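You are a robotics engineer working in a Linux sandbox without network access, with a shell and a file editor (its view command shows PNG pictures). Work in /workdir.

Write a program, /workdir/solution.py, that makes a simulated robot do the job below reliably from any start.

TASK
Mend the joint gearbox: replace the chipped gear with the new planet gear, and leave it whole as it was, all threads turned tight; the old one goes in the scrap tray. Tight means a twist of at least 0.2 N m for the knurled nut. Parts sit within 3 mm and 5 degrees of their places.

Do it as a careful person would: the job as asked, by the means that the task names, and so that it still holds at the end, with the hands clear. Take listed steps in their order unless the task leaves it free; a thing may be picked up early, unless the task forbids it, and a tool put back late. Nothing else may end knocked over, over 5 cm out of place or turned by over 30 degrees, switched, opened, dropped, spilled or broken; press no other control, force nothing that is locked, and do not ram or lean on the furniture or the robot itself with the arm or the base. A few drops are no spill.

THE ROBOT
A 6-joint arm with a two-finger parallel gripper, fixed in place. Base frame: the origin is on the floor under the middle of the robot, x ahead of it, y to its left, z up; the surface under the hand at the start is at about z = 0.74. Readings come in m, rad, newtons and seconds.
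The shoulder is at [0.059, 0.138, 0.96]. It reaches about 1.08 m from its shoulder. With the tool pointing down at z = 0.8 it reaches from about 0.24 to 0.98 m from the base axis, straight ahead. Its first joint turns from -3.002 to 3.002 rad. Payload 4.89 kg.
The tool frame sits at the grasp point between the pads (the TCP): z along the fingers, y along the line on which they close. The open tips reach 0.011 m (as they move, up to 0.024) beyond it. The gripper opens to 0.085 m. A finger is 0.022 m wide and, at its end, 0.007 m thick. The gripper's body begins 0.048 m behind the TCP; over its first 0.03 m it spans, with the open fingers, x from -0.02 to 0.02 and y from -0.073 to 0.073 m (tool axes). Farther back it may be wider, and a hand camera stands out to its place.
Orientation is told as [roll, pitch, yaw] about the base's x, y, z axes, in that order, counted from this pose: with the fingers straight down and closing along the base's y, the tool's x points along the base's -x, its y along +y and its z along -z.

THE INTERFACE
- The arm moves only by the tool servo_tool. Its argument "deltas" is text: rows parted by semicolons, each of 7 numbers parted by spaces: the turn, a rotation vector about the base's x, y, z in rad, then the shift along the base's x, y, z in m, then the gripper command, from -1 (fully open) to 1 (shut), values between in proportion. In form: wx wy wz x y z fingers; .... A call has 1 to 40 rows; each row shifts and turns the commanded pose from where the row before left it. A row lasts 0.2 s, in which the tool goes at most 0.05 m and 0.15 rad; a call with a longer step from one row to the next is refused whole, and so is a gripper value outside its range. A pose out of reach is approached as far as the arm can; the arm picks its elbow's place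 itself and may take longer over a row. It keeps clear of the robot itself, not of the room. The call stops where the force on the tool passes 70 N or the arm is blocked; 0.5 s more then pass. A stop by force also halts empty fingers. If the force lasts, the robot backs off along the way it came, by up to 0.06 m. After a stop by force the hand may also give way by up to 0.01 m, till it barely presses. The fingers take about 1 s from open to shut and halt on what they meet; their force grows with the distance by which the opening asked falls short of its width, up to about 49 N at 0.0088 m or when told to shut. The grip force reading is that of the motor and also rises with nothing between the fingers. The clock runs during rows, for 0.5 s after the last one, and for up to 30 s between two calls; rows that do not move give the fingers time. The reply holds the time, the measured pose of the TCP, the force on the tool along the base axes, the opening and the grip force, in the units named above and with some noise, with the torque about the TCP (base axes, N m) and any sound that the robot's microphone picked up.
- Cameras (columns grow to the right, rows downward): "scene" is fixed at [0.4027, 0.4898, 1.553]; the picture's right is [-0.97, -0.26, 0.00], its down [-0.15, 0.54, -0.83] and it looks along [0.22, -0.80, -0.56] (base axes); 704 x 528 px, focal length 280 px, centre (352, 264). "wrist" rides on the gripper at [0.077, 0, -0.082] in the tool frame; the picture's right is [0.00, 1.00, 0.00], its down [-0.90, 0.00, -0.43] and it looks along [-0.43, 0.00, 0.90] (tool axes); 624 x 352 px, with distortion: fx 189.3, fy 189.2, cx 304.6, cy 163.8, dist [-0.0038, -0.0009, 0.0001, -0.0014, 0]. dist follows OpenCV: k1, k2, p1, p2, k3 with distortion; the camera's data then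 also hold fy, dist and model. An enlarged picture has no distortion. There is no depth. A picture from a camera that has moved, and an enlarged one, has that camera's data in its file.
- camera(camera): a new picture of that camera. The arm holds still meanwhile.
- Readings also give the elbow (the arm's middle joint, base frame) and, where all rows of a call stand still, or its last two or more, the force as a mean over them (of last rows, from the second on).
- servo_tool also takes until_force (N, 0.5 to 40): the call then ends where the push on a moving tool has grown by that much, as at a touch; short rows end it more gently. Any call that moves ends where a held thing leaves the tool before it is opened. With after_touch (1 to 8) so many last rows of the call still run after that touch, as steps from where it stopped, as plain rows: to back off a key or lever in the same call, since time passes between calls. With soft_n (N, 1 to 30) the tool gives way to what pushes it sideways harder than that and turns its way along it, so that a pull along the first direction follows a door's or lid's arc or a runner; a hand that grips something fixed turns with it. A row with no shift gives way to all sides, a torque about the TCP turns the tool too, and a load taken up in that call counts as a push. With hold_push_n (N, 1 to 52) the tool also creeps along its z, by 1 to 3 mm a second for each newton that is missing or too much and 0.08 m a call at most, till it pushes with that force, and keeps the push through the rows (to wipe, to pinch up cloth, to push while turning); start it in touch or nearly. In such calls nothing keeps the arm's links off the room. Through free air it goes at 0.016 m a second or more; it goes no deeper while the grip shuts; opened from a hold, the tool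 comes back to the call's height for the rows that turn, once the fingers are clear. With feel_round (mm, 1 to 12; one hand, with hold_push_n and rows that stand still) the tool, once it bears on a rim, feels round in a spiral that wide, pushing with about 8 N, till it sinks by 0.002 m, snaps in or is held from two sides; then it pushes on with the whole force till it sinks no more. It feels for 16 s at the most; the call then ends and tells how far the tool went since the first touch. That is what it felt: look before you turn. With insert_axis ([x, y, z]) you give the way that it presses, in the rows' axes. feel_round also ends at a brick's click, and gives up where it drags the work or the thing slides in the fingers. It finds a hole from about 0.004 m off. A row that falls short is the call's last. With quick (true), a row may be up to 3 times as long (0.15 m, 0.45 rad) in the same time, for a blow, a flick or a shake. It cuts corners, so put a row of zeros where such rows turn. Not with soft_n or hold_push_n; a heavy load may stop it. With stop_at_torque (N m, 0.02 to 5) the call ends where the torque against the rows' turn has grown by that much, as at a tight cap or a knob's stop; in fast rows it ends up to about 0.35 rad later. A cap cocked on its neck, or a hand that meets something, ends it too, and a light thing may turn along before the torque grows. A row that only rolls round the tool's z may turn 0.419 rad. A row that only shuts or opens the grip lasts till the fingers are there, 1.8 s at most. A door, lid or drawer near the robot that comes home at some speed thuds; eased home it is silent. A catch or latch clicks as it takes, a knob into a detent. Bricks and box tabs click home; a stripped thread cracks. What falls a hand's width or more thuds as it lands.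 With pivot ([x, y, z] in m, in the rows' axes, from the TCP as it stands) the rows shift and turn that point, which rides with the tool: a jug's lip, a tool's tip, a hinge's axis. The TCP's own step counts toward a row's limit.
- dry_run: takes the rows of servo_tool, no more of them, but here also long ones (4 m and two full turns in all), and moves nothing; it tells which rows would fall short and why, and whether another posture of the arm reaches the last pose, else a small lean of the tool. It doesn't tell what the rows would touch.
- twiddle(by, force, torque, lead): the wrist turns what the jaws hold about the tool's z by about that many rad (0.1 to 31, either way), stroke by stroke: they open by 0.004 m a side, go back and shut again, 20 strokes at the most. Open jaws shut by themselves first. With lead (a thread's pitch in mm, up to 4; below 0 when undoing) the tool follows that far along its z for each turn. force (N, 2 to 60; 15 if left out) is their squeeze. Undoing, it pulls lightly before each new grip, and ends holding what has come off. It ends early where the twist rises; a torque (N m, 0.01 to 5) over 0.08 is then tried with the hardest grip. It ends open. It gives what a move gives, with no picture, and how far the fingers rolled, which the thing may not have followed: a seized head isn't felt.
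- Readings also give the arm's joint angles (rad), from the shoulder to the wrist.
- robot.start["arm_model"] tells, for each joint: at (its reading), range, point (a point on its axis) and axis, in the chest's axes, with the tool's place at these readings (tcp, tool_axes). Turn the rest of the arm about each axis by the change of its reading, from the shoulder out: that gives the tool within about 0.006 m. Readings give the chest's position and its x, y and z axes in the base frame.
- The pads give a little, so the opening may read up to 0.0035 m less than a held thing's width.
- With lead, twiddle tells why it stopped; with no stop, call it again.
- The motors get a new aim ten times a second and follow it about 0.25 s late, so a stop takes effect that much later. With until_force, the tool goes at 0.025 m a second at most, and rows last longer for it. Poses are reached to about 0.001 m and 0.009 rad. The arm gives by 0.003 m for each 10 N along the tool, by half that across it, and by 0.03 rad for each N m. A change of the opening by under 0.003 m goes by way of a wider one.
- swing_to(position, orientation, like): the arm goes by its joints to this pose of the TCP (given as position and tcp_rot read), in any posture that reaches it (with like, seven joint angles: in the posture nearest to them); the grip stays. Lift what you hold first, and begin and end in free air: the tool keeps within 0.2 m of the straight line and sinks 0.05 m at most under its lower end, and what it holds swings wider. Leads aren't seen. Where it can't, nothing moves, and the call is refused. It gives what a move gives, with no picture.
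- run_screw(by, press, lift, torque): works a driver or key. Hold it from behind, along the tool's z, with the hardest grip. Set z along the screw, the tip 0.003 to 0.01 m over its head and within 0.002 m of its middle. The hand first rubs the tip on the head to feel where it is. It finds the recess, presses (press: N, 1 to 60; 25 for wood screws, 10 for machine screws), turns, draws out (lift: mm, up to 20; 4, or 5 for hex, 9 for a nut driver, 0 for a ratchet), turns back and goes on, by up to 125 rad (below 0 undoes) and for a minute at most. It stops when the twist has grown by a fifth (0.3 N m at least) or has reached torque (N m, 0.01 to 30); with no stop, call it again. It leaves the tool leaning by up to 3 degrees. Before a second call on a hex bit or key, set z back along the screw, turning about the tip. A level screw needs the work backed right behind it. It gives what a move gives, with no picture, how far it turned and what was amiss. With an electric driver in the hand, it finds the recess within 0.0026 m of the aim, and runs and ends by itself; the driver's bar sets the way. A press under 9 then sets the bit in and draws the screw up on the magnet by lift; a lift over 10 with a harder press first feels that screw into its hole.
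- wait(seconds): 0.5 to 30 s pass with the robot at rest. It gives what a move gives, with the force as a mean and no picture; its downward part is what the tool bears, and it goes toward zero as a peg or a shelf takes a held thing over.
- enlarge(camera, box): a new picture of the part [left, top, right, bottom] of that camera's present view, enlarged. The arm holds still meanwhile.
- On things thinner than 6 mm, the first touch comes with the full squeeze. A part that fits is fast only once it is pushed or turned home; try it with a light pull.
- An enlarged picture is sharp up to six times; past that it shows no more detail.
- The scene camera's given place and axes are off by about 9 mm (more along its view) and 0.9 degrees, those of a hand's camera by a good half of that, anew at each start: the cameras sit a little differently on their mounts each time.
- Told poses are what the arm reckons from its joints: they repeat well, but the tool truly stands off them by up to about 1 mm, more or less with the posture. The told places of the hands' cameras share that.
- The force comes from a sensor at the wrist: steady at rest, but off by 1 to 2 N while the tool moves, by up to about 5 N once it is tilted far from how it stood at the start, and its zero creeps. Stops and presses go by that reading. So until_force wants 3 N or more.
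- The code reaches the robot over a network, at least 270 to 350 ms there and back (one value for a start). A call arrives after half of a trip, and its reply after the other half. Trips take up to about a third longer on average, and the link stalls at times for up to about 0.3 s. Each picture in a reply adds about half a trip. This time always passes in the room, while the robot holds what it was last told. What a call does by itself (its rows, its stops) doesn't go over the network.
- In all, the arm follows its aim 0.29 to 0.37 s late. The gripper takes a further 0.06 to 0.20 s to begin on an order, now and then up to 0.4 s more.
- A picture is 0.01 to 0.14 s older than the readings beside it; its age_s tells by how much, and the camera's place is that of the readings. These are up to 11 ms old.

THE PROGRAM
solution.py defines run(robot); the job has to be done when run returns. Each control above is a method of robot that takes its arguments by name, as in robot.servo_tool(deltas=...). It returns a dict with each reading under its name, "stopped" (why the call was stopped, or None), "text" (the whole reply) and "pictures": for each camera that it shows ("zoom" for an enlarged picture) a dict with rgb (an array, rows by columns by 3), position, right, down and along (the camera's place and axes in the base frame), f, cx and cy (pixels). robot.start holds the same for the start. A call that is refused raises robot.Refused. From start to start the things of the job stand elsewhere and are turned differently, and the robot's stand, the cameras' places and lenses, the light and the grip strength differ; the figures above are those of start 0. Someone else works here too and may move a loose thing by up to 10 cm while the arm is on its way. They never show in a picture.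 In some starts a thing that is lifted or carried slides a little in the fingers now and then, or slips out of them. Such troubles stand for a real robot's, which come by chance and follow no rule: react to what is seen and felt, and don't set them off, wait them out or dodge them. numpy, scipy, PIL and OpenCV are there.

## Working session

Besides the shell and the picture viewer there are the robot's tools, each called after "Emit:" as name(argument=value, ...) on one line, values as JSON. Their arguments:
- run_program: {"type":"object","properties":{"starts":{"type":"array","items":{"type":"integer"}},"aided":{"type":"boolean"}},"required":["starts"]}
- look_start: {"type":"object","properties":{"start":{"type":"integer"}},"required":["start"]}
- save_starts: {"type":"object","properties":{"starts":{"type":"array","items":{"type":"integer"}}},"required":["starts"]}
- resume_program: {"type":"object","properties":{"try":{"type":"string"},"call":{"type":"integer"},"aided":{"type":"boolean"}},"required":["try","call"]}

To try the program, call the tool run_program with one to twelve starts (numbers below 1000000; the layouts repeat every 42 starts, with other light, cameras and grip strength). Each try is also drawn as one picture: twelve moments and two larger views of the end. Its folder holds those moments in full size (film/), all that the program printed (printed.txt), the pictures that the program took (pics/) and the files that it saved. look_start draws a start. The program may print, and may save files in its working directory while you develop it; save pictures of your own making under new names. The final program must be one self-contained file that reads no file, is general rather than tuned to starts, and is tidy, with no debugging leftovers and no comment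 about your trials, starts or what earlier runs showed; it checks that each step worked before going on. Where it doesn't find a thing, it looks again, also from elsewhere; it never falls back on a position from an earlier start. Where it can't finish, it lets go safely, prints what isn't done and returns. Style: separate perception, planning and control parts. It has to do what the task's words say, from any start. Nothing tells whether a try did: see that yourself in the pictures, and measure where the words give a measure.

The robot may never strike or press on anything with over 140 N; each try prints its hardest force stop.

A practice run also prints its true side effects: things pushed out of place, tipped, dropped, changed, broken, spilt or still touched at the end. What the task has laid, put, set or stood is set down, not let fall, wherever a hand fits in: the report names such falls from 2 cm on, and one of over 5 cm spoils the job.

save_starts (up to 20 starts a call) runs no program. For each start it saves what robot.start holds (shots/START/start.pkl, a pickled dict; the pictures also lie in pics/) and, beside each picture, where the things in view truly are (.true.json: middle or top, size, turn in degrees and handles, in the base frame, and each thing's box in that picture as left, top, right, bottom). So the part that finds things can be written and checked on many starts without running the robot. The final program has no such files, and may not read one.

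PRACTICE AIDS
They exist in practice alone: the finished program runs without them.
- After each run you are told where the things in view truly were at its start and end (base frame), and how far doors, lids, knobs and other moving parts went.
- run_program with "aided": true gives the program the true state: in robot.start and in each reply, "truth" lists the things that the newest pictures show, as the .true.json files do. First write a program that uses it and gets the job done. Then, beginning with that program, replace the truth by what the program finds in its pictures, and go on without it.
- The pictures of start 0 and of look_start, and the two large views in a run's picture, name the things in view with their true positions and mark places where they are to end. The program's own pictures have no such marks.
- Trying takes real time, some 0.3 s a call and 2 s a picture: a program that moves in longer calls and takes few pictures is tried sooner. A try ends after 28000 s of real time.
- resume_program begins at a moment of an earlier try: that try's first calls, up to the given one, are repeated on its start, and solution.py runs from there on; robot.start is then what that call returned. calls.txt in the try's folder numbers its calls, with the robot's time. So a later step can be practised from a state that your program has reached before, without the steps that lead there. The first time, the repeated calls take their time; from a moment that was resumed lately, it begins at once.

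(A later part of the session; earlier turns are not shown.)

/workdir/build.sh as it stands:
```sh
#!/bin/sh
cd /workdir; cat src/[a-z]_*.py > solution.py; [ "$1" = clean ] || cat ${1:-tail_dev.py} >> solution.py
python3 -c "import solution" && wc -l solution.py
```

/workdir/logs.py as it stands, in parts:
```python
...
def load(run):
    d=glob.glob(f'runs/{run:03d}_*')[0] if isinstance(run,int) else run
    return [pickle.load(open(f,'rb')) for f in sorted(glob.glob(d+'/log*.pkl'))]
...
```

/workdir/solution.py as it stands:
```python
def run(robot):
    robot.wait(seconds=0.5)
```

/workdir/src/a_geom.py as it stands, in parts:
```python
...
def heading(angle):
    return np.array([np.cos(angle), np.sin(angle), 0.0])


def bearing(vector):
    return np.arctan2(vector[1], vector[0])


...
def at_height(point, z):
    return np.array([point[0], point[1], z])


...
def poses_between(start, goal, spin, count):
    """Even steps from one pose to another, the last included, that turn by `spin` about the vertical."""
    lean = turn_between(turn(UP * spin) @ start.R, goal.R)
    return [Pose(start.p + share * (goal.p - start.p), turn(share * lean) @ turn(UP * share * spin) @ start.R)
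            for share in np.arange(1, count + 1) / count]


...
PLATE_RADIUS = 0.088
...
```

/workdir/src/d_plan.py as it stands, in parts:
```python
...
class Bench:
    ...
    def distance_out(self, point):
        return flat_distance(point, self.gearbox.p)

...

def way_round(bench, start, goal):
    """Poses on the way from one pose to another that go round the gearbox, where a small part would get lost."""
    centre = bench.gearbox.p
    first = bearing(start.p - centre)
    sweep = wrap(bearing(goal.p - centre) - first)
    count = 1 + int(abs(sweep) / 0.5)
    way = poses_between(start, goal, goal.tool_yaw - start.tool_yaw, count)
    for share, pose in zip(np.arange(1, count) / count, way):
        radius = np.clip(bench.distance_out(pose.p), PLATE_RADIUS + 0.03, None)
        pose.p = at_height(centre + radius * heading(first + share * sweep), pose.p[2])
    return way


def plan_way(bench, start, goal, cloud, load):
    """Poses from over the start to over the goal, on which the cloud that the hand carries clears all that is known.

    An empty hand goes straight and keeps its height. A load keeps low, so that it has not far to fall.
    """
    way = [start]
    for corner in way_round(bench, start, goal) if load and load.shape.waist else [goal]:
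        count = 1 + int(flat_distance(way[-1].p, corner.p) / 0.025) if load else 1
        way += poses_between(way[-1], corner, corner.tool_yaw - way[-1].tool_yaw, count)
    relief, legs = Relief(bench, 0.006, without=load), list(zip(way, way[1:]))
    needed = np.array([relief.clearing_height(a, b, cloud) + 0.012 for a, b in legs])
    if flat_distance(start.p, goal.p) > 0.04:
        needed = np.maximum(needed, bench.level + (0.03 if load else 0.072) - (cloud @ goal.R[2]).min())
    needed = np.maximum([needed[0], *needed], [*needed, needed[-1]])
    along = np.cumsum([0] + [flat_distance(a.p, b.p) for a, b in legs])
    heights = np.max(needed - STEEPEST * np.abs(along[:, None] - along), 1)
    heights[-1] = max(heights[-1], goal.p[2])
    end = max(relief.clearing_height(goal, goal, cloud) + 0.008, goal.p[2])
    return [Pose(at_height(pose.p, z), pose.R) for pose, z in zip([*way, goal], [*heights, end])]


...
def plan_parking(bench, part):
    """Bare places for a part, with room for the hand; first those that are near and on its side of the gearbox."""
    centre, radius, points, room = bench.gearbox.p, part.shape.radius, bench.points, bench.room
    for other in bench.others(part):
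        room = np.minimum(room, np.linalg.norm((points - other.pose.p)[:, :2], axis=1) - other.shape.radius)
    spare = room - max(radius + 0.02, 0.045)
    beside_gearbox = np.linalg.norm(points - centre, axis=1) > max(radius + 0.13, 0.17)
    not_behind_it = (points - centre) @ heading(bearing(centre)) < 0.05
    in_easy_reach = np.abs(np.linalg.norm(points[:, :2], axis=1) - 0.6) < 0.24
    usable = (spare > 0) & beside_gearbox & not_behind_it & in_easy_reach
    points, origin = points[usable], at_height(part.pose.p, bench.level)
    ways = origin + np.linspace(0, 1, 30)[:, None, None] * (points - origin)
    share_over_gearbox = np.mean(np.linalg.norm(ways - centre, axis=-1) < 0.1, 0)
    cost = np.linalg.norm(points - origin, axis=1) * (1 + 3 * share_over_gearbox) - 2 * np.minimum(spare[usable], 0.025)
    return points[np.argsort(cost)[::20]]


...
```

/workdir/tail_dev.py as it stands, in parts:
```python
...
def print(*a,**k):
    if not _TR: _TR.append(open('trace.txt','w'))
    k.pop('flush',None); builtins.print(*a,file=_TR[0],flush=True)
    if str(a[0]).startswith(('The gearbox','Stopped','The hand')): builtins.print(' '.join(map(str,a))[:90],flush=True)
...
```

Emit:
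resume_program(try="020_start28", call=51, aided=true)

```text
start 28: the program ran to its end; ended at 122 s after 1 calls; force stops 0; side effects: gb nut0 is still touched; picture: runs/024_start28/film.png
truly, at the start (base frame, m): sun gear middle [0.64, 0.277, 0.809], turned -90.0 degrees; planet gear middle [0.531, 0.338, 0.751], turned 53.0 degrees; planet gear middle [0.658, 0.246, 0.809], turned -75.0 degrees; planet gear middle [0.658, 0.309, 0.809], turned -75.0 degrees; ring gear middle [0.64, 0.277, 0.831], turned -90.0 degrees; bearing cover middle [0.657, 0.277, 0.843], turned -90.0 degrees; knurled nut middle [0.719, 0.277, 0.848], turned -90.0 degrees; knurled nut middle [0.6, 0.346, 0.848], turned -90.0 degrees; knurled nut middle [0.6, 0.209, 0.848], turned -90.0 degrees; chipped gear middle [0.604, 0.276, 0.809], turned -75.0 degrees; scrap top [0.628, 0.131, 0.744], turned -68.0 degrees; scrap tray middle [0.628, 0.131, 0.755], turned -68.0 degrees; leaflet middle [0.86, 0.331, 0.873], turned -93.0 degrees
truly, at the end (base frame, m): sun gear middle [0.64, 0.277, 0.809], turned -90.0 degrees; planet gear middle [0.531, 0.338, 0.751], turned 53.0 degrees; planet gear middle [0.658, 0.309, 0.809], turned -75.0 degrees; ring gear middle [0.64, 0.277, 0.831], turned -90.0 degrees; bearing cover middle [0.657, 0.277, 0.843], turned -90.0 degrees; knurled nut middle [0.724, -0.019, 0.777], turned -139.0 degrees; knurled nut middle [0.6, 0.346, 0.848], turned -90.0 degrees; knurled nut middle [0.6, 0.209, 0.848], turned -90.0 degrees; chipped gear middle [0.604, 0.276, 0.809], turned -75.0 degrees; scrap top [0.628, 0.131, 0.744], turned -68.0 degrees; scrap tray middle [0.628, 0.131, 0.755], turned -68.0 degrees; leaflet middle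 [0.869, 0.328, 0.873], turned -90.0 degrees
```

```bash
cd /workdir && ls runs | sed 's/_start.*//' | sort | uniq -c | tr '\n' ' '; echo; python3 - <<'EOF'
import glob,re,numpy as np
rows=[]
for f in sorted(glob.glob('runs/01[4-8]_*/trace.txt'))+glob.glob('runs/020_*/trace.txt'):
    C=None;ps=[]
    for l in open(f):
        m=re.search(r'fit_standing bearing cover \[\s*(\S+)\s+(\S+)',l)
        if m and C is None: C=np.array([float(m[1]),float(m[2])])
        m=re.search(r'feel<set_down<park \[\s*(\S+)\s+(\S+)',l)
        if m and C is not None: ps.append(np.round(np.array([float(m[1]),float(m[2])])-C).astype(int).tolist())
    if C is not None: print(f.split('/')[1],C.round().astype(int),ps[:5])
EOF
```

```text
      1 002       1 003       1 004       1 005       1 006       1 007       1 008       2 009       1 010      12 011       3 012       6 013       8 014      12 015      12 016       8 017       8 018      10 019       1 020       1 021       1 022       1 023       1 024 
014_start0 [790  78] [[64, -160], [-160, 108], [-163, -125], [16, 264], [-196, -4]]
014_start12 [690 227] [[100, -148], [-167, 128], [-227, -123], [-27, 241], [-215, 32]]
014_start13 [740 127] [[16, 188], [-84, 148], [-84, -148], [-107, 304], [-191, -48]]
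014_start3 [640 228] [[-115, -204], [-46, 250], [-39, 239], [-175, 1], [-171, -4]]
014_start5 [640 278] [[76, -304], [-168, 140], [-159, -72], [-75, 280], [-191, 32]]
014_start6 [790  78] [[64, -160], [-68, 156], [-84, -148], [12, 292], [-188, -48]]
014_start8 [790 128] [[76, -160], [-84, 148], [-60, -160], [1, 292], [-191, -28]]
014_start9 [690 127] [[16, 184], [-80, 152], [-88, -148], [-204, 92], [-227, -268]]
015_start0 [790  78] [[44, -168], [-160, 108]]
015_start12 [690 228] [[101, -149], [-163, 123], [-227, -120], [-28, 240], [-215, 32]]
015_start14 [740 128] [[69, -195], [-84, 148], [-84, -148], [0, 264], [-196, -64]]
015_start15 [740 177] [[89, -168], [-84, 148], [-112, -144], [-92, 308], [-191, -32]]
015_start16 [790 228] [[48, -184], [-84, 147], [-23, -172], [-55, -324], [-204, 204]]
015_start17 [690  77] [[28, 188], [-84, 149], [-200, -72], [-108, 304], [-223, -260]]
015_start18 [640 277] [[116, -143], [-83, 148], [-83, -148], [-203, 93], [-183, 292]]
015_start19 [790 177] [[-31, 180], [-111, 136], [-115, -140], [-200, -244], [-195, 0]]
015_start2 [790  77] [[5, 188], [-84, 148], [-144, -104], [-191, 320], [-200, 47]]
015_start4 [689 276] [[108, -140]]
015_start5 [640 278] [[108, -136], [-139, 180], [-160, -72], [-83, 317], [-187, 48]]
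015_start9 [690 127] [[17, 184], [-84, 148], [-92, -144], [-203, 92], [-229, -268]]
016_start0 [790  78] [[8, 180], [-160, 108], [-84, -148], [-124, 268], [-191, -32]]
016_start1 [740 178] [[4, 188], [-84, 148], [-124, -136], [-204, 92], [-223, -88]]
016_start11 [740 228] [[92, -144], [-84, 148], [-160, -88], [-108, 304], [-182, 68]]
016_start13 [740 127] [[8, 206], [-83, 148], [-84, -148]]
016_start16 [790 227] [[48, -184], [-84, 148], [-28, -172], [-179, 268], [-83, -284]]
016_start18 [640 277] [[116, -144], [-83, 148], [-84, -148], [-203, 89], [-75, 280]]
016_start19 [790 177] [[-31, 180], [-111, 136], [-119, -137], [-144, 293], [-191, 28]]
016_start2 [790  77] [[4, 188], [-84, 148], [-140, -104], [-103, 305], [-200, 44]]
016_start4 [689 276] [[109, -136], [-83, 147], [-140, -104], [-116, 300], [-191, 48]]
016_start5 [640 278] [[108, -136], [-83, 147], [-199, -118]]
016_start7 [640 227] [[100, -140], [-67, 155], [-176, -202], [-196, 100], [-212, -88]]
016_start9 [690 127] [[16, 184], [-79, 152], [-93, -144], [-204, 88], [-212, -116]]
017_start10 [790 227] [[48, -171], [-68, 157], [-81, -152], [-191, 109], [-203, -140]]
017_start11 [740 228] [[92, -148], [-84, 148], [-165, -84], [-92, 304], [-191, 80]]
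017_start13 [740 127] [[16, 184], [-84, 148], [-84, -148], [-79, 309]]
017_start15 [739 177] [[89, -156], [-84, 148], [-112, -144], [-50, 304]]
017_start3 [640 227] [[145, -356], [-84, 148], [-111, -204], [-200, 92], [-208, -91]]
017_start5 [640 278] [[108, -135], [-84, 148], [-161, -72]]
017_start6 [790  78] [[4, 188], [-84, 160], [-92, -144]]
017_start8 [790 128] [[48, -164], [-85, 148], [-69, -156], [-204, 84]]
018_start12 [690 227] [[100, -147], [-84, 148], [-220, -84], [-51, 308], [-196, 108]]
018_start13 [740 127] [[16, 184], [-84, 148], [-84, -148], [-80, 308], [-188, 48]]
018_start15 [740 177] [[88, -156], [-84, 148], [-112, -144], [-57, 308], [-192, -33]]
018_start17 [690  77] [[28, 189], [-83, 148], [-200, -72], [-71, 312], [-187, 88]]
018_start3 [640 228] [[149, -352], [-84, 148], [-112, -204], [-199, 91], [-203, -88]]
018_start5 [640 278] [[72, -308], [-83, 148], [-156, -72], [-199, 93], [-74, 281]]
018_start6 [790  78] [[5, 188], [-84, 159], [-92, -145], [-62, 328], [-187, -51]]
018_start8 [790 128] [[48, -165], [-85, 148], [-60, -160]]
020_start28 [640 278] [[84, -296], [-68, 156], [-164, -104], [-195, 176], [-207, -1]]
```

```bash
cd /workdir && python3 - <<'EOF'
import glob,json,numpy as np
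for d in sorted(glob.glob('shots/*'),key=lambda s:int(s.split('/')[1])):
    f=glob.glob(d+'/pics/*scene*.true.json')+glob.glob(d+'/*scene*.true.json')
    if not f: print(d,'none');continue
    t=json.load(open(f[0]))
    t=t if isinstance(t,list) else t.get('things',t)
    g={x['name']:x for x in t}
    try:
        C=np.array(g['ring gear']['centre'][:2]);L=g['leaflet']
        out=[d.split('/')[1],C.round(3),'leaf',(np.array(L['centre'][:2])-C).round(3),L['yaw'],L['size']]
        for n in ('chipped gear','scrap tray'):
            if n in g: out+= [n,(np.array(g[n]['centre'][:2])-C).round(3)]
        out+=[[ (np.array(x['centre'][:2])-C).round(3).tolist() for x in t if x['name']=='planet gear' and x['centre'][2]<0.78]]
        print(*out)
    except Exception as e: print(d,e)
EOF
sed -n 235,262p src/a_geom.py
```

```text
shots/0 'leaflet'
shots/1 'leaflet'
shots/2 'leaflet'
shots/3 'leaflet'
shots/4 'leaflet'
shots/5 'leaflet'
shots/6 'leaflet'
shots/7 'leaflet'
shots/8 'leaflet'
shots/9 'leaflet'
shots/10 'leaflet'
shots/11 'leaflet'
shots/12 'leaflet'
shots/13 'leaflet'
shots/14 'leaflet'
shots/15 'leaflet'
shots/16 'leaflet'
shots/17 'leaflet'
shots/18 'leaflet'
shots/19 'leaflet'
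RING_HUB = Shape('ring hub', 'orange', 'pale', -1, [lathe((14, 57), (14, 65), (13.2, 66)), lathe((15, 56.9), (15, 57))],
                 marks=RING.marks)     # as it shows in the cover's bore

# The gearbox, in its own frame: on the table under its shaft, with x towards a stud.
PLATE_RADIUS = 0.088
PLATE_LEVEL = 0.058
COVER_LEVEL = 0.092
NUT_LEVEL = 0.100
STUDS = [0.079 * heading(k * THIRD) + UP * NUT_LEVEL for k in range(3)]
PINS = [0.036 * heading(np.pi + k * THIRD) + UP * PLATE_LEVEL for k in range(3)]
HOUSING = [slab([(-76, 76), (76, 76)], 0, 12), lathe((88, 0), (88, 58)), lathe((21, 58), (21, 68)),
           lathe((8, 58), (8, 81)), lathe((4, 58), (4, 115)),
           *around(lathe((8, 58), (8, 92)) + [0.079, 0, 0], 3), *around(lathe((3, 92), (3, 112)) + [0.079, 0, 0], 3),
           *around(lathe((3, 58), (3, 80)) - [0.036, 0, 0], 3)]
LEAFLET_SIDE = slab([(145, 200), (900, 200)], 0, 1)     # behind it stands the leaflet, whose pictures look like parts
PERCHES = (PLATE_LEVEL, 0.078, 0.098)     # the levels at which something that falls on it may come to rest
THREAD_PITCH = 0.001
TRAY_FLOOR = 0.004
TRAY_INSIDE = (0.055, 0.045)

TABLE_LEVEL = 0.74
SHOULDER = np.array([0.059, 0.0, 0.96])     # on the axis of the arm's first joint
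ARM_LENGTH = 0.925                          # from there to the wrist
REACH = 1.0
WIDE_OPEN = 0.085


def tip_reach(opening):
```

```bash
cd /workdir && python3 - <<'EOF'
import re
p='src/d_plan.py';s=open(p).read()
old=s[s.index('def way_round'):s.index('def plan_way')]
new='''def way_round(bench, start, goal):
    """Poses on the way from one pose to another that go round the gearbox, where a small part would get lost.

    They keep out of the space behind it, where the leaflet stands.
    """
    centre = bench.gearbox.p
    first, last = bearing(start.p - centre), bearing(goal.p - centre)
    sweep = last - first
    if first * last < 0 and min(abs(first), abs(last)) > 0.3:
        sweep -= 2 * np.pi * np.sign(sweep)
    count = 1 + int(abs(sweep) / 0.5)
    way = poses_between(start, goal, goal.tool_yaw - start.tool_yaw, count)
    for share, pose in zip(np.arange(1, count) / count, way):
        radius = max(bench.distance_out(pose.p), PLATE_RADIUS + 0.03)
        pose.p = at_height(centre + radius * heading(first + share * sweep), pose.p[2])
        pose.p[0] = min(pose.p[0], max(start.p[0], goal.p[0]))
    return way


'''
s=s.replace(old,new)
s=s.replace("    not_behind_it = (points - centre) @ heading(bearing(centre)) < 0.05\n","    not_behind_it = ((points - centre) @ heading(bearing(centre)) < 0.05) & (points[:, 0] < centre[0] + 0.075)\n")
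open(p,'w').write(s)
EOF
./build.sh; python3 - <<'EOF'
import glob,json,numpy as np
for d in sorted(glob.glob('shots/*'),key=lambda s:int(s.split('/')[1])):
    f=glob.glob(d+'/pics/*scene*.true.json')+glob.glob(d+'/*scene*.true.json')
    t=json.load(open(f[0]))
    t=t if isinstance(t,list) else t.get('things',t)
    g={x['name']:x for x in t}
    C=np.array(g['ring gear']['centre'][:2])
    out=[d.split('/')[1],C.round(3)]
    for n in ('chipped gear','scrap tray'):
        if n in g: out+= [n,(np.array(g[n]['centre'][:2])-C).round(3)]
    out+=[[ (np.array(x['centre'][:2])-C).round(3).tolist() for x in t if x['name']=='planet gear' and x['centre'][2]<0.78]]
    print(*out)
EOF
grep -n "def poses_between" -A8 src/a_geom.py; grep -n "_FAULT\b\|_EDGE\b" tail_dev.py | head
```

```text
1701 solution.py
0 [0.79  0.077] chipped gear [-0.036 -0.001] [[-0.067, 0.116]]
1 [0.74  0.178] chipped gear [-0.036 -0.002] [[-0.102, -0.042]]
2 [0.79  0.077] chipped gear [-0.036 -0.001] []
3 [0.64  0.228] chipped gear [-0.036 -0.002] scrap tray [ 0.041 -0.209] [[-0.091, -0.11]]
4 [0.69  0.278] chipped gear [-0.036 -0.002] scrap tray [-0.053 -0.241] [[0.044, 0.137]]
5 [0.64  0.278] chipped gear [-0.036 -0.002] [[0.052, 0.18]]
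6 [0.79  0.078] chipped gear [-0.036 -0.002] [[-0.112, 0.062]]
7 [0.64  0.228] chipped gear [-0.036 -0.002] scrap tray [-0.005 -0.306] [[-0.101, -0.148]]
8 [0.79  0.128] chipped gear [-0.036 -0.002] [[-0.146, -0.158]]
9 [0.69  0.128] chipped gear [-0.036 -0.002] [[-0.109, -0.285]]
10 [0.79  0.227] chipped gear [-0.036 -0.001] [[-0.107, -0.057]]
11 [0.74  0.228] chipped gear [-0.036 -0.002] scrap tray [-0.055 -0.216] [[-0.067, -0.09]]
12 [0.69  0.228] chipped gear [-0.036 -0.002] scrap tray [-0.078 -0.148] [[-0.11, -0.004]]
13 [0.74  0.128] chipped gear [-0.036 -0.002] [[0.046, -0.176]]
14 [0.74  0.127] chipped gear [-0.036 -0.001] scrap tray [-0.005 -0.305] [[-0.111, 0.045]]
15 [0.74  0.178] chipped gear [-0.036 -0.002] [[-0.016, -0.125]]
16 [0.79  0.228] chipped gear [-0.036 -0.002] scrap tray [-0.152 -0.1  ] [[-0.207, 0.051]]
17 [0.69  0.077] chipped gear [-0.036 -0.001] scrap tray [-0.084 -0.172] [[-0.118, -0.025]]
18 [0.64  0.277] chipped gear [-0.036 -0.001] scrap tray [-0.005 -0.305] [[-0.236, -0.097]]
19 [0.79  0.178] chipped gear [-0.036 -0.002] [[-0.016, -0.158]]
98:def poses_between(start, goal, spin, count):
99-    """Even steps from one pose to another, the last included, that turn by `spin` about the vertical."""
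100-    lean = turn_between(turn(UP * spin) @ start.R, goal.R)
101-    return [Pose(start.p + share * (goal.p - start.p), turn(share * lean) @ turn(UP * share * spin) @ start.R)
102-            for share in np.arange(1, count + 1) / count]
103-
104-
105-def circle(radius, z, count=48, centre=(0, 0)):
106-    angles = np.arange(count) * 2 * np.pi / count
8:_FAULT=0.0
9:_EDGE=False
34:            if _EDGE and job.load.shape in(COVER,):
38:            elif rng.random()<_FAULT*(0.5 if job.load.shape is NUT else 1.3): n=rng.integers(1,len(rows))
```

Emit:
run_program(starts=[28,5,18,4,3,12,7,11,15,2], aided=true)

```text
start 28: the program ran to its end; ended at 894 s after 385 calls; force stops 0; side effects: none; picture: runs/025_start28/film.png
truly, at the start (base frame, m): sun gear middle [0.64, 0.277, 0.809], turned -90.0 degrees; planet gear middle [0.531, 0.338, 0.751], turned 53.0 degrees; planet gear middle [0.658, 0.246, 0.809], turned -75.0 degrees; planet gear middle [0.658, 0.309, 0.809], turned -75.0 degrees; ring gear middle [0.64, 0.277, 0.831], turned -90.0 degrees; bearing cover middle [0.657, 0.277, 0.843], turned -90.0 degrees; knurled nut middle [0.719, 0.277, 0.848], turned -90.0 degrees; knurled nut middle [0.6, 0.346, 0.848], turned -90.0 degrees; knurled nut middle [0.6, 0.209, 0.848], turned -90.0 degrees; chipped gear middle [0.604, 0.276, 0.809], turned -75.0 degrees; scrap top [0.628, 0.131, 0.744], turned -68.0 degrees; scrap tray middle [0.628, 0.131, 0.755], turned -68.0 degrees; leaflet middle [0.86, 0.331, 0.873], turned -93.0 degrees
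truly, at the end (base frame, m): sun gear middle [0.64, 0.277, 0.809], turned -90.0 degrees; planet gear middle [0.604, 0.278, 0.809], turned 75.0 degrees; planet gear middle [0.658, 0.246, 0.809], turned -75.0 degrees; planet gear middle [0.658, 0.309, 0.809], turned -75.0 degrees; ring gear middle [0.64, 0.277, 0.831], turned -90.0 degrees; bearing cover middle [0.657, 0.278, 0.843], turned -90.0 degrees; knurled nut middle [0.719, 0.277, 0.848], turned 175.0 degrees; knurled nut middle [0.601, 0.346, 0.848], turned 164.0 degrees; knurled nut middle [0.6, 0.209, 0.848], turned 179.0 degrees; chipped gear middle [0.628, 0.13, 0.755], turned -74.0 degrees; scrap top [0.628, 0.131, 0.744], turned -68.0 degrees; scrap tray middle [0.628, 0.131, 0.755], turned -68.0 degrees; leaflet middle [0.86, 0.331, 0.873], turned -93.0 degrees
The gearbox is mended.

start 5: the program ran to its end; ended at 887 s after 380 calls; force stops 0; side effects: none; picture: runs/025_start5/film.png
truly, at the start (base frame, m): sun gear middle [0.64, 0.277, 0.809], turned -90.0 degrees; planet gear middle [0.692, 0.458, 0.751], turned 150.0 degrees; planet gear middle [0.658, 0.246, 0.809], turned -75.0 degrees; planet gear middle [0.658, 0.309, 0.809], turned -75.0 degrees; ring gear middle [0.64, 0.278, 0.831], turned -90.0 degrees; bearing cover middle [0.657, 0.277, 0.843], turned -90.0 degrees; knurled nut middle [0.719, 0.277, 0.848], turned -90.0 degrees; knurled nut middle [0.6, 0.346, 0.848], turned -90.0 degrees; knurled nut middle [0.6, 0.209, 0.848], turned -90.0 degrees; chipped gear middle [0.604, 0.276, 0.809], turned -75.0 degrees; scrap top [0.594, 0.104, 0.744], turned 152.0 degrees
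truly, at the end (base frame, m): sun gear middle [0.64, 0.277, 0.809], turned -90.0 degrees; planet gear middle [0.604, 0.278, 0.809], turned 166.0 degrees; planet gear middle [0.658, 0.246, 0.809], turned -75.0 degrees; planet gear middle [0.658, 0.309, 0.809], turned -75.0 degrees; ring gear middle [0.64, 0.278, 0.831], turned -90.0 degrees; bearing cover middle [0.657, 0.278, 0.843], turned -90.0 degrees; knurled nut middle [0.719, 0.277, 0.848], turned 180.0 degrees; knurled nut middle [0.6, 0.346, 0.848], turned 165.0 degrees; knurled nut middle [0.6, 0.209, 0.848], turned -179.0 degrees; chipped gear middle [0.594, 0.104, 0.755], turned -74.0 degrees; scrap top [0.594, 0.104, 0.744], turned 152.0 degrees; scrap tray middle [0.594, 0.104, 0.755], turned 152.0 degrees
The gearbox is mended.

start 18: the program ran to its end; ended at 900 s after 381 calls; force stops 0; side effects: none; picture: runs/025_start18/film.png
truly, at the start (base frame, m): sun gear middle [0.64, 0.277, 0.809], turned -90.0 degrees; planet gear middle [0.404, 0.18, 0.751], turned 98.0 degrees; planet gear middle [0.658, 0.246, 0.809], turned -75.0 degrees; planet gear middle [0.658, 0.309, 0.809], turned -75.0 degrees; ring gear middle [0.64, 0.277, 0.831], turned -90.0 degrees; bearing cover middle [0.657, 0.277, 0.843], turned -90.0 degrees; knurled nut middle [0.719, 0.277, 0.848], turned -90.0 degrees; knurled nut middle [0.6, 0.346, 0.848], turned -90.0 degrees; knurled nut middle [0.6, 0.209, 0.848], turned -90.0 degrees; chipped gear middle [0.604, 0.276, 0.809], turned -75.0 degrees; scrap top [0.635, -0.028, 0.744], turned -90.0 degrees; scrap tray middle [0.635, -0.028, 0.755], turned -90.0 degrees
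truly, at the end (base frame, m): sun gear middle [0.64, 0.277, 0.809], turned -90.0 degrees; planet gear middle [0.604, 0.278, 0.809], turned 105.0 degrees; planet gear middle [0.658, 0.246, 0.809], turned -75.0 degrees; planet gear middle [0.658, 0.309, 0.809], turned -75.0 degrees; ring gear middle [0.64, 0.277, 0.831], turned -90.0 degrees; bearing cover middle [0.658, 0.278, 0.843], turned -90.0 degrees; knurled nut middle [0.719, 0.277, 0.848], turned 180.0 degrees; knurled nut middle [0.6, 0.346, 0.848], turned 164.0 degrees; knurled nut middle [0.601, 0.209, 0.848], turned -178.0 degrees; chipped gear middle [0.635, -0.029, 0.755], turned -73.0 degrees; scrap top [0.635, -0.027, 0.744], turned -90.0 degrees
The gearbox is mended.

start 4: the program ran to its end; ended at 929 s after 405 calls; force stops 0; side effects: none; picture: runs/025_start4/film.png
truly, at the start (base frame, m): sun gear middle [0.69, 0.277, 0.809], turned -90.0 degrees; planet gear middle [0.734, 0.415, 0.751], turned -134.0 degrees; planet gear middle [0.708, 0.246, 0.809], turned -75.0 degrees; planet gear middle [0.708, 0.309, 0.809], turned -75.0 degrees; ring gear middle [0.69, 0.278, 0.831], turned -90.0 degrees; bearing cover middle [0.707, 0.277, 0.843], turned -90.0 degrees; knurled nut middle [0.769, 0.277, 0.848], turned -90.0 degrees; knurled nut middle [0.65, 0.346, 0.848], turned -90.0 degrees; knurled nut middle [0.65, 0.209, 0.848], turned -90.0 degrees; chipped gear middle [0.654, 0.276, 0.809], turned -75.0 degrees; scrap top [0.637, 0.037, 0.744], turned -54.0 degrees; scrap tray middle [0.637, 0.037, 0.755], turned -54.0 degrees
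truly, at the end (base frame, m): sun gear middle [0.69, 0.277, 0.809], turned -90.0 degrees; planet gear middle [0.654, 0.277, 0.809], turned -135.0 degrees; planet gear middle [0.708, 0.246, 0.809], turned -75.0 degrees; planet gear middle [0.708, 0.309, 0.809], turned -75.0 degrees; ring gear middle [0.69, 0.277, 0.831], turned -90.0 degrees; bearing cover middle [0.706, 0.278, 0.843], turned -90.0 degrees; knurled nut middle [0.769, 0.278, 0.848], turned 177.0 degrees; knurled nut middle [0.65, 0.346, 0.848], turned 177.0 degrees; knurled nut middle [0.651, 0.209, 0.848], turned -179.0 degrees; chipped gear middle [0.637, 0.035, 0.755], turned -74.0 degrees; scrap top [0.637, 0.037, 0.744], turned -54.0 degrees; scrap tray middle [0.637, 0.037, 0.755], turned -54.0 degrees
The gearbox is mended.

start 3: the program ran to its end; ended at 899 s after 388 calls; force stops 0; side effects: none; picture: runs/025_start3/film.png
truly, at the start (base frame, m): sun gear middle [0.64, 0.227, 0.809], turned -90.0 degrees; planet gear middle [0.549, 0.118, 0.751], turned -100.0 degrees; planet gear middle [0.658, 0.196, 0.809], turned -75.0 degrees; planet gear middle [0.658, 0.259, 0.809], turned -75.0 degrees; ring gear middle [0.64, 0.228, 0.831], turned -90.0 degrees; bearing cover middle [0.657, 0.227, 0.843], turned -90.0 degrees; knurled nut middle [0.719, 0.227, 0.848], turned -90.0 degrees; knurled nut middle [0.6, 0.296, 0.848], turned -90.0 degrees; knurled nut middle [0.6, 0.159, 0.848], turned -90.0 degrees; chipped gear middle [0.604, 0.226, 0.809], turned -75.0 degrees; scrap top [0.681, 0.019, 0.744], turned -98.0 degrees; scrap tray middle [0.681, 0.019, 0.755], turned -98.0 degrees
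truly, at the end (base frame, m): sun gear middle [0.64, 0.227, 0.809], turned -90.0 degrees; planet gear middle [0.604, 0.228, 0.809], turned -105.0 degrees; planet gear middle [0.658, 0.196, 0.809], turned -75.0 degrees; planet gear middle [0.658, 0.259, 0.809], turned -75.0 degrees; ring gear middle [0.64, 0.227, 0.831], turned -90.0 degrees; bearing cover middle [0.657, 0.227, 0.843], turned -90.0 degrees; knurled nut middle [0.719, 0.228, 0.848], turned 179.0 degrees; knurled nut middle [0.6, 0.296, 0.848], turned 170.0 degrees; knurled nut middle [0.6, 0.159, 0.848], turned -176.0 degrees; chipped gear middle [0.68, 0.018, 0.755], turned -73.0 degrees; scrap top [0.681, 0.019, 0.744], turned -98.0 degrees; scrap tray middle [0.681, 0.019, 0.755], turned -98.0 degrees
The gearbox is mended.

start 12: the program ran to its end; ended at 919 s after 391 calls; force stops 0; side effects: none; picture: runs/025_start12/film.png
truly, at the start (base frame, m): sun gear middle [0.69, 0.227, 0.809], turned -90.0 degrees; planet gear middle [0.58, 0.224, 0.751], turned -156.0 degrees; planet gear middle [0.708, 0.196, 0.809], turned -75.0 degrees; planet gear middle [0.708, 0.259, 0.809], turned -75.0 degrees; ring gear middle [0.69, 0.228, 0.831], turned -90.0 degrees; bearing cover middle [0.707, 0.227, 0.843], turned -90.0 degrees; knurled nut middle [0.769, 0.227, 0.848], turned -90.0 degrees; knurled nut middle [0.65, 0.296, 0.848], turned -90.0 degrees; knurled nut middle [0.65, 0.159, 0.848], turned -90.0 degrees; chipped gear middle [0.654, 0.226, 0.809], turned -75.0 degrees; scrap top [0.612, 0.08, 0.744], turned -175.0 degrees; scrap tray middle [0.612, 0.08, 0.755], turned -175.0 degrees
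truly, at the end (base frame, m): sun gear middle [0.69, 0.227, 0.809], turned -90.0 degrees; planet gear middle [0.654, 0.228, 0.809], turned -165.0 degrees; planet gear middle [0.708, 0.196, 0.809], turned -75.0 degrees; planet gear middle [0.708, 0.259, 0.809], turned -75.0 degrees; ring gear middle [0.69, 0.228, 0.831], turned -90.0 degrees; bearing cover middle [0.708, 0.228, 0.843], turned -90.0 degrees; knurled nut middle [0.769, 0.227, 0.848], turned -177.0 degrees; knurled nut middle [0.65, 0.296, 0.848], turned 177.0 degrees; knurled nut middle [0.651, 0.159, 0.848], turned -173.0 degrees; chipped gear middle [0.613, 0.079, 0.755], turned -74.0 degrees; scrap top [0.612, 0.08, 0.744], turned -175.0 degrees; scrap tray middle [0.612, 0.08, 0.755], turned -175.0 degrees
The gearbox is mended.

start 7: the program ran to its end; ended at 901 s after 408 calls; force stops 0; side effects: none; picture: runs/025_start7/film.png
truly, at the start (base frame, m): sun gear middle [0.64, 0.227, 0.809], turned -90.0 degrees; planet gear middle [0.539, 0.08, 0.751], turned -178.0 degrees; planet gear middle [0.658, 0.196, 0.809], turned -75.0 degrees; planet gear middle [0.658, 0.259, 0.809], turned -75.0 degrees; ring gear middle [0.64, 0.228, 0.831], turned -90.0 degrees; bearing cover middle [0.657, 0.227, 0.843], turned -90.0 degrees; knurled nut middle [0.719, 0.227, 0.848], turned -90.0 degrees; knurled nut middle [0.6, 0.296, 0.848], turned -90.0 degrees; knurled nut middle [0.6, 0.159, 0.848], turned -90.0 degrees; chipped gear middle [0.604, 0.226, 0.809], turned -75.0 degrees; scrap top [0.635, -0.078, 0.744], turned -90.0 degrees; scrap tray middle [0.635, -0.078, 0.755], turned -90.0 degrees
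truly, at the end (base frame, m): sun gear middle [0.64, 0.227, 0.809], turned -90.0 degrees; planet gear middle [0.604, 0.227, 0.809], turned -165.0 degrees; planet gear middle [0.658, 0.196, 0.809], turned -75.0 degrees; planet gear middle [0.658, 0.259, 0.809], turned -75.0 degrees; ring gear middle [0.64, 0.228, 0.831], turned -90.0 degrees; bearing cover middle [0.657, 0.228, 0.843], turned -90.0 degrees; knurled nut middle [0.719, 0.227, 0.848], turned -178.0 degrees; knurled nut middle [0.6, 0.296, 0.848], turned 172.0 degrees; knurled nut middle [0.601, 0.159, 0.848], turned -172.0 degrees; chipped gear middle [0.635, -0.078, 0.755], turned -74.0 degrees; scrap top [0.635, -0.077, 0.744], turned -90.0 degrees
The gearbox is mended.

start 11: the program ran to its end; ended at 934 s after 399 calls; force stops 0; side effects: none; picture: runs/025_start11/film.png
truly, at the start (base frame, m): sun gear middle [0.74, 0.227, 0.809], turned -90.0 degrees; planet gear middle [0.673, 0.138, 0.751], turned -73.0 degrees; planet gear middle [0.758, 0.196, 0.809], turned -75.0 degrees; planet gear middle [0.758, 0.259, 0.809], turned -75.0 degrees; ring gear middle [0.74, 0.228, 0.831], turned -90.0 degrees; bearing cover middle [0.757, 0.227, 0.843], turned -90.0 degrees; knurled nut middle [0.819, 0.227, 0.848], turned -90.0 degrees; knurled nut middle [0.7, 0.296, 0.848], turned -90.0 degrees; knurled nut middle [0.7, 0.159, 0.848], turned -90.0 degrees; chipped gear middle [0.704, 0.226, 0.809], turned -75.0 degrees; scrap top [0.685, 0.012, 0.744], turned -6.0 degrees; scrap tray middle [0.685, 0.012, 0.755], turned -6.0 degrees
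truly, at the end (base frame, m): sun gear middle [0.74, 0.228, 0.809], turned -90.0 degrees; planet gear middle [0.704, 0.228, 0.809], turned -74.0 degrees; planet gear middle [0.758, 0.196, 0.809], turned -75.0 degrees; planet gear middle [0.758, 0.259, 0.809], turned -75.0 degrees; ring gear middle [0.74, 0.228, 0.831], turned -90.0 degrees; bearing cover middle [0.757, 0.227, 0.843], turned -90.0 degrees; knurled nut middle [0.819, 0.227, 0.848], turned -175.0 degrees; knurled nut middle [0.7, 0.296, 0.848], turned 173.0 degrees; knurled nut middle [0.7, 0.159, 0.848], turned -174.0 degrees; chipped gear middle [0.685, 0.012, 0.755], turned -74.0 degrees; scrap top [0.685, 0.012, 0.744], turned -6.0 degrees; scrap tray middle [0.685, 0.012, 0.755], turned -6.0 degrees
The gearbox is mended.

start 15: the program ran to its end; ended at 883 s after 389 calls; force stops 0; side effects: none; picture: runs/025_start15/film.png
truly, at the start (base frame, m): planet gear middle [0.724, 0.053, 0.751], turned -114.0 degrees; planet gear middle [0.758, 0.209, 0.809], turned -75.0 degrees; ring gear middle [0.74, 0.178, 0.831], turned -90.0 degrees; bearing cover middle [0.757, 0.177, 0.843], turned -90.0 degrees; knurled nut middle [0.819, 0.177, 0.848], turned -90.0 degrees; knurled nut middle [0.7, 0.246, 0.848], turned -90.0 degrees; knurled nut middle [0.7, 0.109, 0.848], turned -90.0 degrees; chipped gear middle [0.704, 0.176, 0.809], turned -75.0 degrees; scrap top [0.735, -0.127, 0.744], turned -90.0 degrees
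truly, at the end (base frame, m): sun gear middle [0.74, 0.177, 0.809], turned -90.0 degrees; planet gear middle [0.704, 0.177, 0.809], turned 164.0 degrees; planet gear middle [0.758, 0.146, 0.809], turned -75.0 degrees; planet gear middle [0.758, 0.209, 0.809], turned -75.0 degrees; ring gear middle [0.74, 0.177, 0.831], turned -90.0 degrees; bearing cover middle [0.758, 0.178, 0.843], turned -90.0 degrees; knurled nut middle [0.819, 0.178, 0.848], turned -176.0 degrees; knurled nut middle [0.7, 0.246, 0.848], turned 178.0 degrees; knurled nut middle [0.7, 0.109, 0.848], turned -165.0 degrees; chipped gear middle [0.735, -0.129, 0.755], turned -74.0 degrees; scrap top [0.735, -0.128, 0.744], turned -90.0 degrees; leaflet middle [0.983, 0.277, 0.873], turned -93.0 degrees
The gearbox is mended.

start 2: the program ran to its end; ended at 899 s after 390 calls; force stops 0; side effects: none; picture: runs/025_start2/film.png
truly, at the start (base frame, m): sun gear middle [0.79, 0.077, 0.809], turned -90.0 degrees; planet gear middle [0.808, 0.109, 0.809], turned -75.0 degrees; ring gear middle [0.79, 0.077, 0.831], turned -90.0 degrees; bearing cover middle [0.807, 0.077, 0.843], turned -90.0 degrees; knurled nut middle [0.869, 0.077, 0.848], turned -90.0 degrees; knurled nut middle [0.75, 0.146, 0.848], turned -90.0 degrees; knurled nut middle [0.75, 0.009, 0.848], turned -90.0 degrees; chipped gear middle [0.754, 0.076, 0.809], turned -75.0 degrees; scrap top [0.741, -0.159, 0.744], turned 175.0 degrees
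truly, at the end (base frame, m): sun gear middle [0.79, 0.077, 0.809], turned -90.0 degrees; planet gear middle [0.754, 0.077, 0.809], turned -15.0 degrees; planet gear middle [0.808, 0.046, 0.809], turned -75.0 degrees; planet gear middle [0.808, 0.109, 0.809], turned -75.0 degrees; ring gear middle [0.79, 0.077, 0.831], turned -90.0 degrees; bearing cover middle [0.807, 0.077, 0.843], turned -90.0 degrees; knurled nut middle [0.869, 0.078, 0.848], turned -167.0 degrees; knurled nut middle [0.75, 0.146, 0.848], turned -178.0 degrees; knurled nut middle [0.75, 0.009, 0.848], turned -144.0 degrees; chipped gear middle [0.741, -0.161, 0.755], turned -73.0 degrees; scrap top [0.741, -0.159, 0.744], turned 175.0 degrees; scrap tray middle [0.741, -0.159, 0.755], turned 175.0 degrees
The gearbox is mended.
```

```bash
cd /workdir && for d in runs/025_*; do echo "$d: $(grep LEAFLET $d/trace.txt | sort | uniq -c | sed 's/\[0.42.*//' | tr '\n' ' ')"; cat $d/printed.txt | head -5; done; python3 - <<'EOF'
import glob,re,numpy as np
for f in sorted(glob.glob('runs/025_*/trace.txt')):
    C=None;ps=[]
    for l in open(f):
        m=re.search(r'fit_standing bearing cover \[\s*(\S+)\s+(\S+)',l)
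        if m and C is None: C=np.array([float(m[1]),float(m[2])])
        m=re.search(r'feel<set_down<park \[\s*(\S+)\s+(\S+)',l)
        if m and C is not None: ps.append(np.round(np.array([float(m[1]),float(m[2])])-C).astype(int).tolist())
    if C is not None: print(f.split('/')[1],C.round().astype(int),ps)
EOF
./build.sh clean; diff final_v1.py solution.py; awk 'length>120' solution.py | wc -l; grep -n "truth\|_FAULT\|pickle\|open(" solution.py
```

```text
runs/025_start11:      40    LEAFLET [1.022, 0.125, 0.873] -83.0  
The gearbox is mended.
runs/025_start12:      40    LEAFLET [0.976, 0.3, 0.873] -93.0  
The gearbox is mended.
runs/025_start15:      49    LEAFLET [0.983, 0.277, 0.873] -93.0  
The gearbox is mended.
runs/025_start18:      42    LEAFLET [0.931, 0.295, 0.873] -92.0  
The gearbox is mended.
runs/025_start2:      41    LEAFLET [1.093, 0.094, 0.873] -92.0  
The gearbox is mended.
runs/025_start28:      52    LEAFLET [0.86, 0.331, 0.873] -93.0  
The gearbox is mended.
runs/025_start3:      41    LEAFLET [0.953, 0.275, 0.873] -90.0  
The gearbox is mended.
runs/025_start4:      45    LEAFLET [0.992, 0.299, 0.873] -90.0  
The gearbox is mended.
runs/025_start5:      41    LEAFLET [0.913, 0.365, 0.873] -80.0  
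The gearbox is mended.
runs/025_start7:      45    LEAFLET [0.917, 0.281, 0.873] -93.0  
The gearbox is mended.
025_start11 [740 228] [[-8, 184], [-92, 144], [-164, -85], [-127, 296], [-195, 64], [-199, -170]]
025_start12 [690 228] [[72, -160], [-84, 147], [-228, -120], [-79, 313], [-195, 104]]
025_start15 [740 177] [[72, -160], [-83, 148], [-112, -144], [-59, 316], [-192, 33]]
025_start18 [640 277] [[72, -160], [-83, 148], [-84, -148], [-203, 92], [-71, 280]]
025_start2 [790  77] [[4, 188], [-84, 148], [-140, -104], [-108, 304], [-196, 63]]
025_start28 [640 278] [[72, -284], [-76, 164], [-164, -104], [-204, 169], [-224, -8]]
025_start3 [640 227] [[-12, 176], [-96, 144], [-108, -204], [-108, 304], [-196, 0]]
025_start4 [690 276] [[72, -160], [-83, 147], [-144, -104], [-108, 304], [-191, 32]]
025_start5 [640 278] [[73, -308], [-84, 148], [-168, -80], [-199, 92], [-75, 281]]
025_start7 [640 227] [[72, -160], [-83, 147], [-164, -68], [-203, 92], [-56, 284]]
1614 solution.py
839c839,842
<     """Poses on the way from one pose to another that go round the gearbox, where a small part would get lost."""
---
>     """Poses on the way from one pose to another that go round the gearbox, where a small part would get lost.
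> 
>     They keep out of the space behind it, where the leaflet stands.
>     """
841,842c844,847
<     first = bearing(start.p - centre)
<     sweep = wrap(bearing(goal.p - centre) - first)
---
>     first, last = bearing(start.p - centre), bearing(goal.p - centre)
>     sweep = last - first
>     if first * last < 0 and min(abs(first), abs(last)) > 0.3:
>         sweep -= 2 * np.pi * np.sign(sweep)
846c851
<         radius = np.clip(bench.distance_out(pose.p), PLATE_RADIUS + 0.03, None)
---
>         radius = max(bench.distance_out(pose.p), PLATE_RADIUS + 0.03)
847a853
>         pose.p[0] = min(pose.p[0], max(start.p[0], goal.p[0]))
889c895
<     not_behind_it = (points - centre) @ heading(bearing(centre)) < 0.05
---
>     not_behind_it = ((points - centre) @ heading(bearing(centre)) < 0.05) & (points[:, 0] < centre[0] + 0.075)
0
```

```bash
cd /workdir && cp solution.py final_v2.py && grep -n "set_down<park" runs/025_start11/trace.txt | tail -9 | cut -c1-200; n=$(grep -n "feel<set_down<park" runs/025_start11/trace.txt | sed -n 5p | cut -d: -f1); sed -n "$((n-22)),$((n+12))p" runs/025_start11/trace.txt | grep -v LEAFLET | cut -c1-210
```

```text
177:#133 t344 feel<set_down<park [612.8 524.2 773.3] [0.  0.  0.3] F [-0.1 -0.2  0.3] Tz 0.05 o47.9/46 stopped in row 9: the force on the tool changed by as much as was asked; the commanded pose now l
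192:#146 t368 travel<set_down<park [739.  227.7 930.6] [ 0.   0.  -0.2] F [ 0.2 -0.2 -2. ] Tz 0.01 o28.0/48 
193:#147 t371 travel<set_down<park [543.9 292.  834. ] [ 0.   0.  -0.2] F [ 0.5  0.2 -2.1] Tz 0.02 o28.0/48 
194:#148 t372 travel<set_down<park [544.4 292.1 819. ] [ 0.   0.  -0.2] F [ 0.  -0.1 -1.6] Tz 0.02 o28.0/48 
195:#149 t374 feel<set_down<park [545.  292.3 805.4] [ 0.   0.  -0.2] F [ 0.1 -0.2  1.3] Tz 0.02 o28.0/48 stopped in row 8: the force on the tool changed by as much as was asked; the commanded pose no
248:#186 t440 travel<set_down<park [668.5 130.4 848.2] [   0.    17.2 -114.6] F [0.6 0.2 0. ] Tz 0.01 o16.0/48 
249:#187 t443 travel<set_down<park [540.5  57.8 807.9] [  -0.1   17.2 -114.6] F [ 0.5 -0.2  0.4] Tz 0.04 o16.0/48 
250:#188 t444 travel<set_down<park [541.3  57.6 793.5] [   0.    17.2 -114.6] F [0.7 0.1 0.4] Tz 0.05 o16.0/48 
251:#189 t446 feel<set_down<park [540.9  57.6 777.5] [  -0.1   17.2 -114.6] F [ 0.6 -0.3  1.4] Tz 0.02 o16.0/48 stopped in row 8: the force on the tool changed by as much as was asked; the commanded p
#129 t336 pick_up<persist<take_off [740.5 228.  895.4] [0.  0.  0.3] F [ 0.5 -0.6 -2.4] Tz 0.0 o47.9/46 
#130 t337 travel<set_down<park [740.4 228.1 909.5] [0.  0.  0.3] F [ 0.1 -0.2 -2.5] Tz 0.0 o47.9/46 
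#131 t340 travel<set_down<park [612.3 524.6 803.1] [-0.1  0.   0.3] F [ 0.2 -0.6 -2.4] Tz 0.02 o47.9/46 
#132 t342 travel<set_down<park [612.1 523.7 788. ] [0.  0.  0.3] F [ 0.4 -0.1 -2.3] Tz 0.02 o47.9/46 
#133 t344 feel<set_down<park [612.8 524.2 773.3] [0.  0.  0.3] F [-0.1 -0.2  0.3] Tz 0.05 o47.9/46 stopped in row 9: the force on the tool changed by as much as was asked; the commanded pose now lies on the ro
#134 t346 open_to<let_go<set_down [612.8 524.1 773.3] [ 0.   0.  -0.2] F [ 0.5 -0.3 -0.2] Tz 0.01 o60.5/0 
#135 t348 open_to<overviews<take_off [612.8 524.1 773.4] [ 0.   0.  -0.2] F [ 0.5  0.1 -0.5] Tz 0.01 o85.1/0 
#136 t349 travel<overviews<take_off [612.6 524.  824.1] [ 0.   0.  -0.2] F [ 0.4  0.4 -0.7] Tz -0.01 o85.1/0 
#137 t352 travel<overviews<take_off [ 629.   227.4 1090.5] [ 0.1  0.  -0.2] F [ 0.1  0.  -0.5] Tz 0.01 o85.1/0 
   L23 places planet gear [[671.0, 140.0, 741.0]]
   L23 places scrap tray [[687.0, 9.0, 741.0]]
#139 t355 open_to<examine<locate [ 629.1  227.8 1090.2] [ 0.   0.  -0.2] F [ 0.4  0.1 -0.8] Tz 0.0 o40.3/0 
#140 t357 travel<examine<locate [739.8 228.6 899.4] [ 0.   0.1 -0.2] F [ 0.  -0.5 -0.5] Tz 0.03 o40.3/0 
   L24 fit_standing ring gear [738.6 228.  800.1] y0.3 t[0. 0.] S0.95 d [-1.2  0.1  1.6] TRUE [740. 228.] z0.798 y-90.0 t0 
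#142 t359 travel<reach_round<pick_up [739.1 227.6 901. ] [ 0.   0.  -0.2] F [-0.3  0.3 -0.5] Tz 0.02 o40.3/0 
#143 t362 feel<reach_round<pick_up [739.1 227.8 863.3] [ 0.   0.  -0.2] F [ 0.2 -0.4 -0.6] Tz 0.03 o40.3/0 
#144 t364 take_hold<take_hold<pick_up [739.  227.8 863.5] [ 0.   0.  -0.2] F [ 0.2  0.  -0.6] Tz 0.04 o28.0/48 
#145 t367 pick_up<persist<take_off [738.9 227.9 893.6] [ 0.   0.  -0.2] F [ 0.3 -0.1 -2.3] Tz -0.01 o28.0/48 
#146 t368 travel<set_down<park [739.  227.7 930.6] [ 0.   0.  -0.2] F [ 0.2 -0.2 -2. ] Tz 0.01 o28.0/48 
#147 t371 travel<set_down<park [543.9 292.  834. ] [ 0.   0.  -0.2] F [ 0.5  0.2 -2.1] Tz 0.02 o28.0/48 
#148 t372 travel<set_down<park [544.4 292.1 819. ] [ 0.   0.  -0.2] F [ 0.  -0.1 -1.6] Tz 0.02 o28.0/48 
#149 t374 feel<set_down<park [545.  292.3 805.4] [ 0.   0.  -0.2] F [ 0.1 -0.2  1.3] Tz 0.02 o28.0/48 stopped in row 8: the force on the tool changed by as much as was asked; the commanded pose now lies on the 
#150 t377 open_to<let_go<set_down [545.1 292.3 805.4] [ 0.   0.  -0.2] F [ 0.5  0.  -0.6] Tz 0.01 o40.0/0 
#151 t379 open_to<read_planets<scrap_old_gear [545.1 292.3 805.4] [ 0.   0.  -0.2] F [ 0.1  0.2 -0.6] Tz 0.01 o84.8/0 
#152 t380 travel<read_planets<scrap_old_gear [544.6 291.7 875.8] [ 0.  -0.1 -0.2] F [-0.2 -0.1 -0.6] Tz -0.01 o84.8/0 
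#153 t382 travel<read_planets<scrap_old_gear [769.8 227.8 900.3] [0.  0.3 0.3] F [ 0.   0.3 -0.7] Tz 0.02 o84.8/0 
   L25 fit_standing planet gear [704.3 227.9 798.5] y0.9 t[0. 0.] S0.27 d [ 0.4  0.  -0. ] TRUE [758. 259.] z0.798 y-75.0 t0 
   L25 fit_standing chipped gear [704.4 228.  798.5] y15.2 t[0. 0.] S0.81 d [ 0.5  0.1 -0.1] TRUE [704. 226.] z0.798 y-75.0 t0 
   L25 fit_standing planet gear [758.6 196.8 798.5] y15.2 t[0. 0.] S0.92 d [ 0.6  0.  -0.1] TRUE [758. 196.] z0.798 y-75.0 t0 
   L25 fit_standing chipped gear [758.5 196.9 798.5] y0.5 t[0. 0.] S0.29 d [ 0.5  0.1 -0. ] TRUE [704. 226.] z0.798 y-75.0 t0 
   L25 fit_standing planet gear [758.5 259.5 798.5] y15.2 t[0. 0.] S0.94 d [ 0.7  0.3 -0.1] TRUE [758. 259.] z0.798 y-75.0 t0 
   L25 fit_standing chipped gear [758.3 259.3 798.5] y0.4 t[0. 0.] S0.33 d [ 0.5  0.2 -0. ] TRUE [704. 226.] z0.798 y-75.0 t0 
#155 t385 open_to<examine<locate [769.6 228.  900.6] [0.  0.1 0.3] F [ 0.3 -0.2 -0.4] Tz 0.01 o27.2/0 
```

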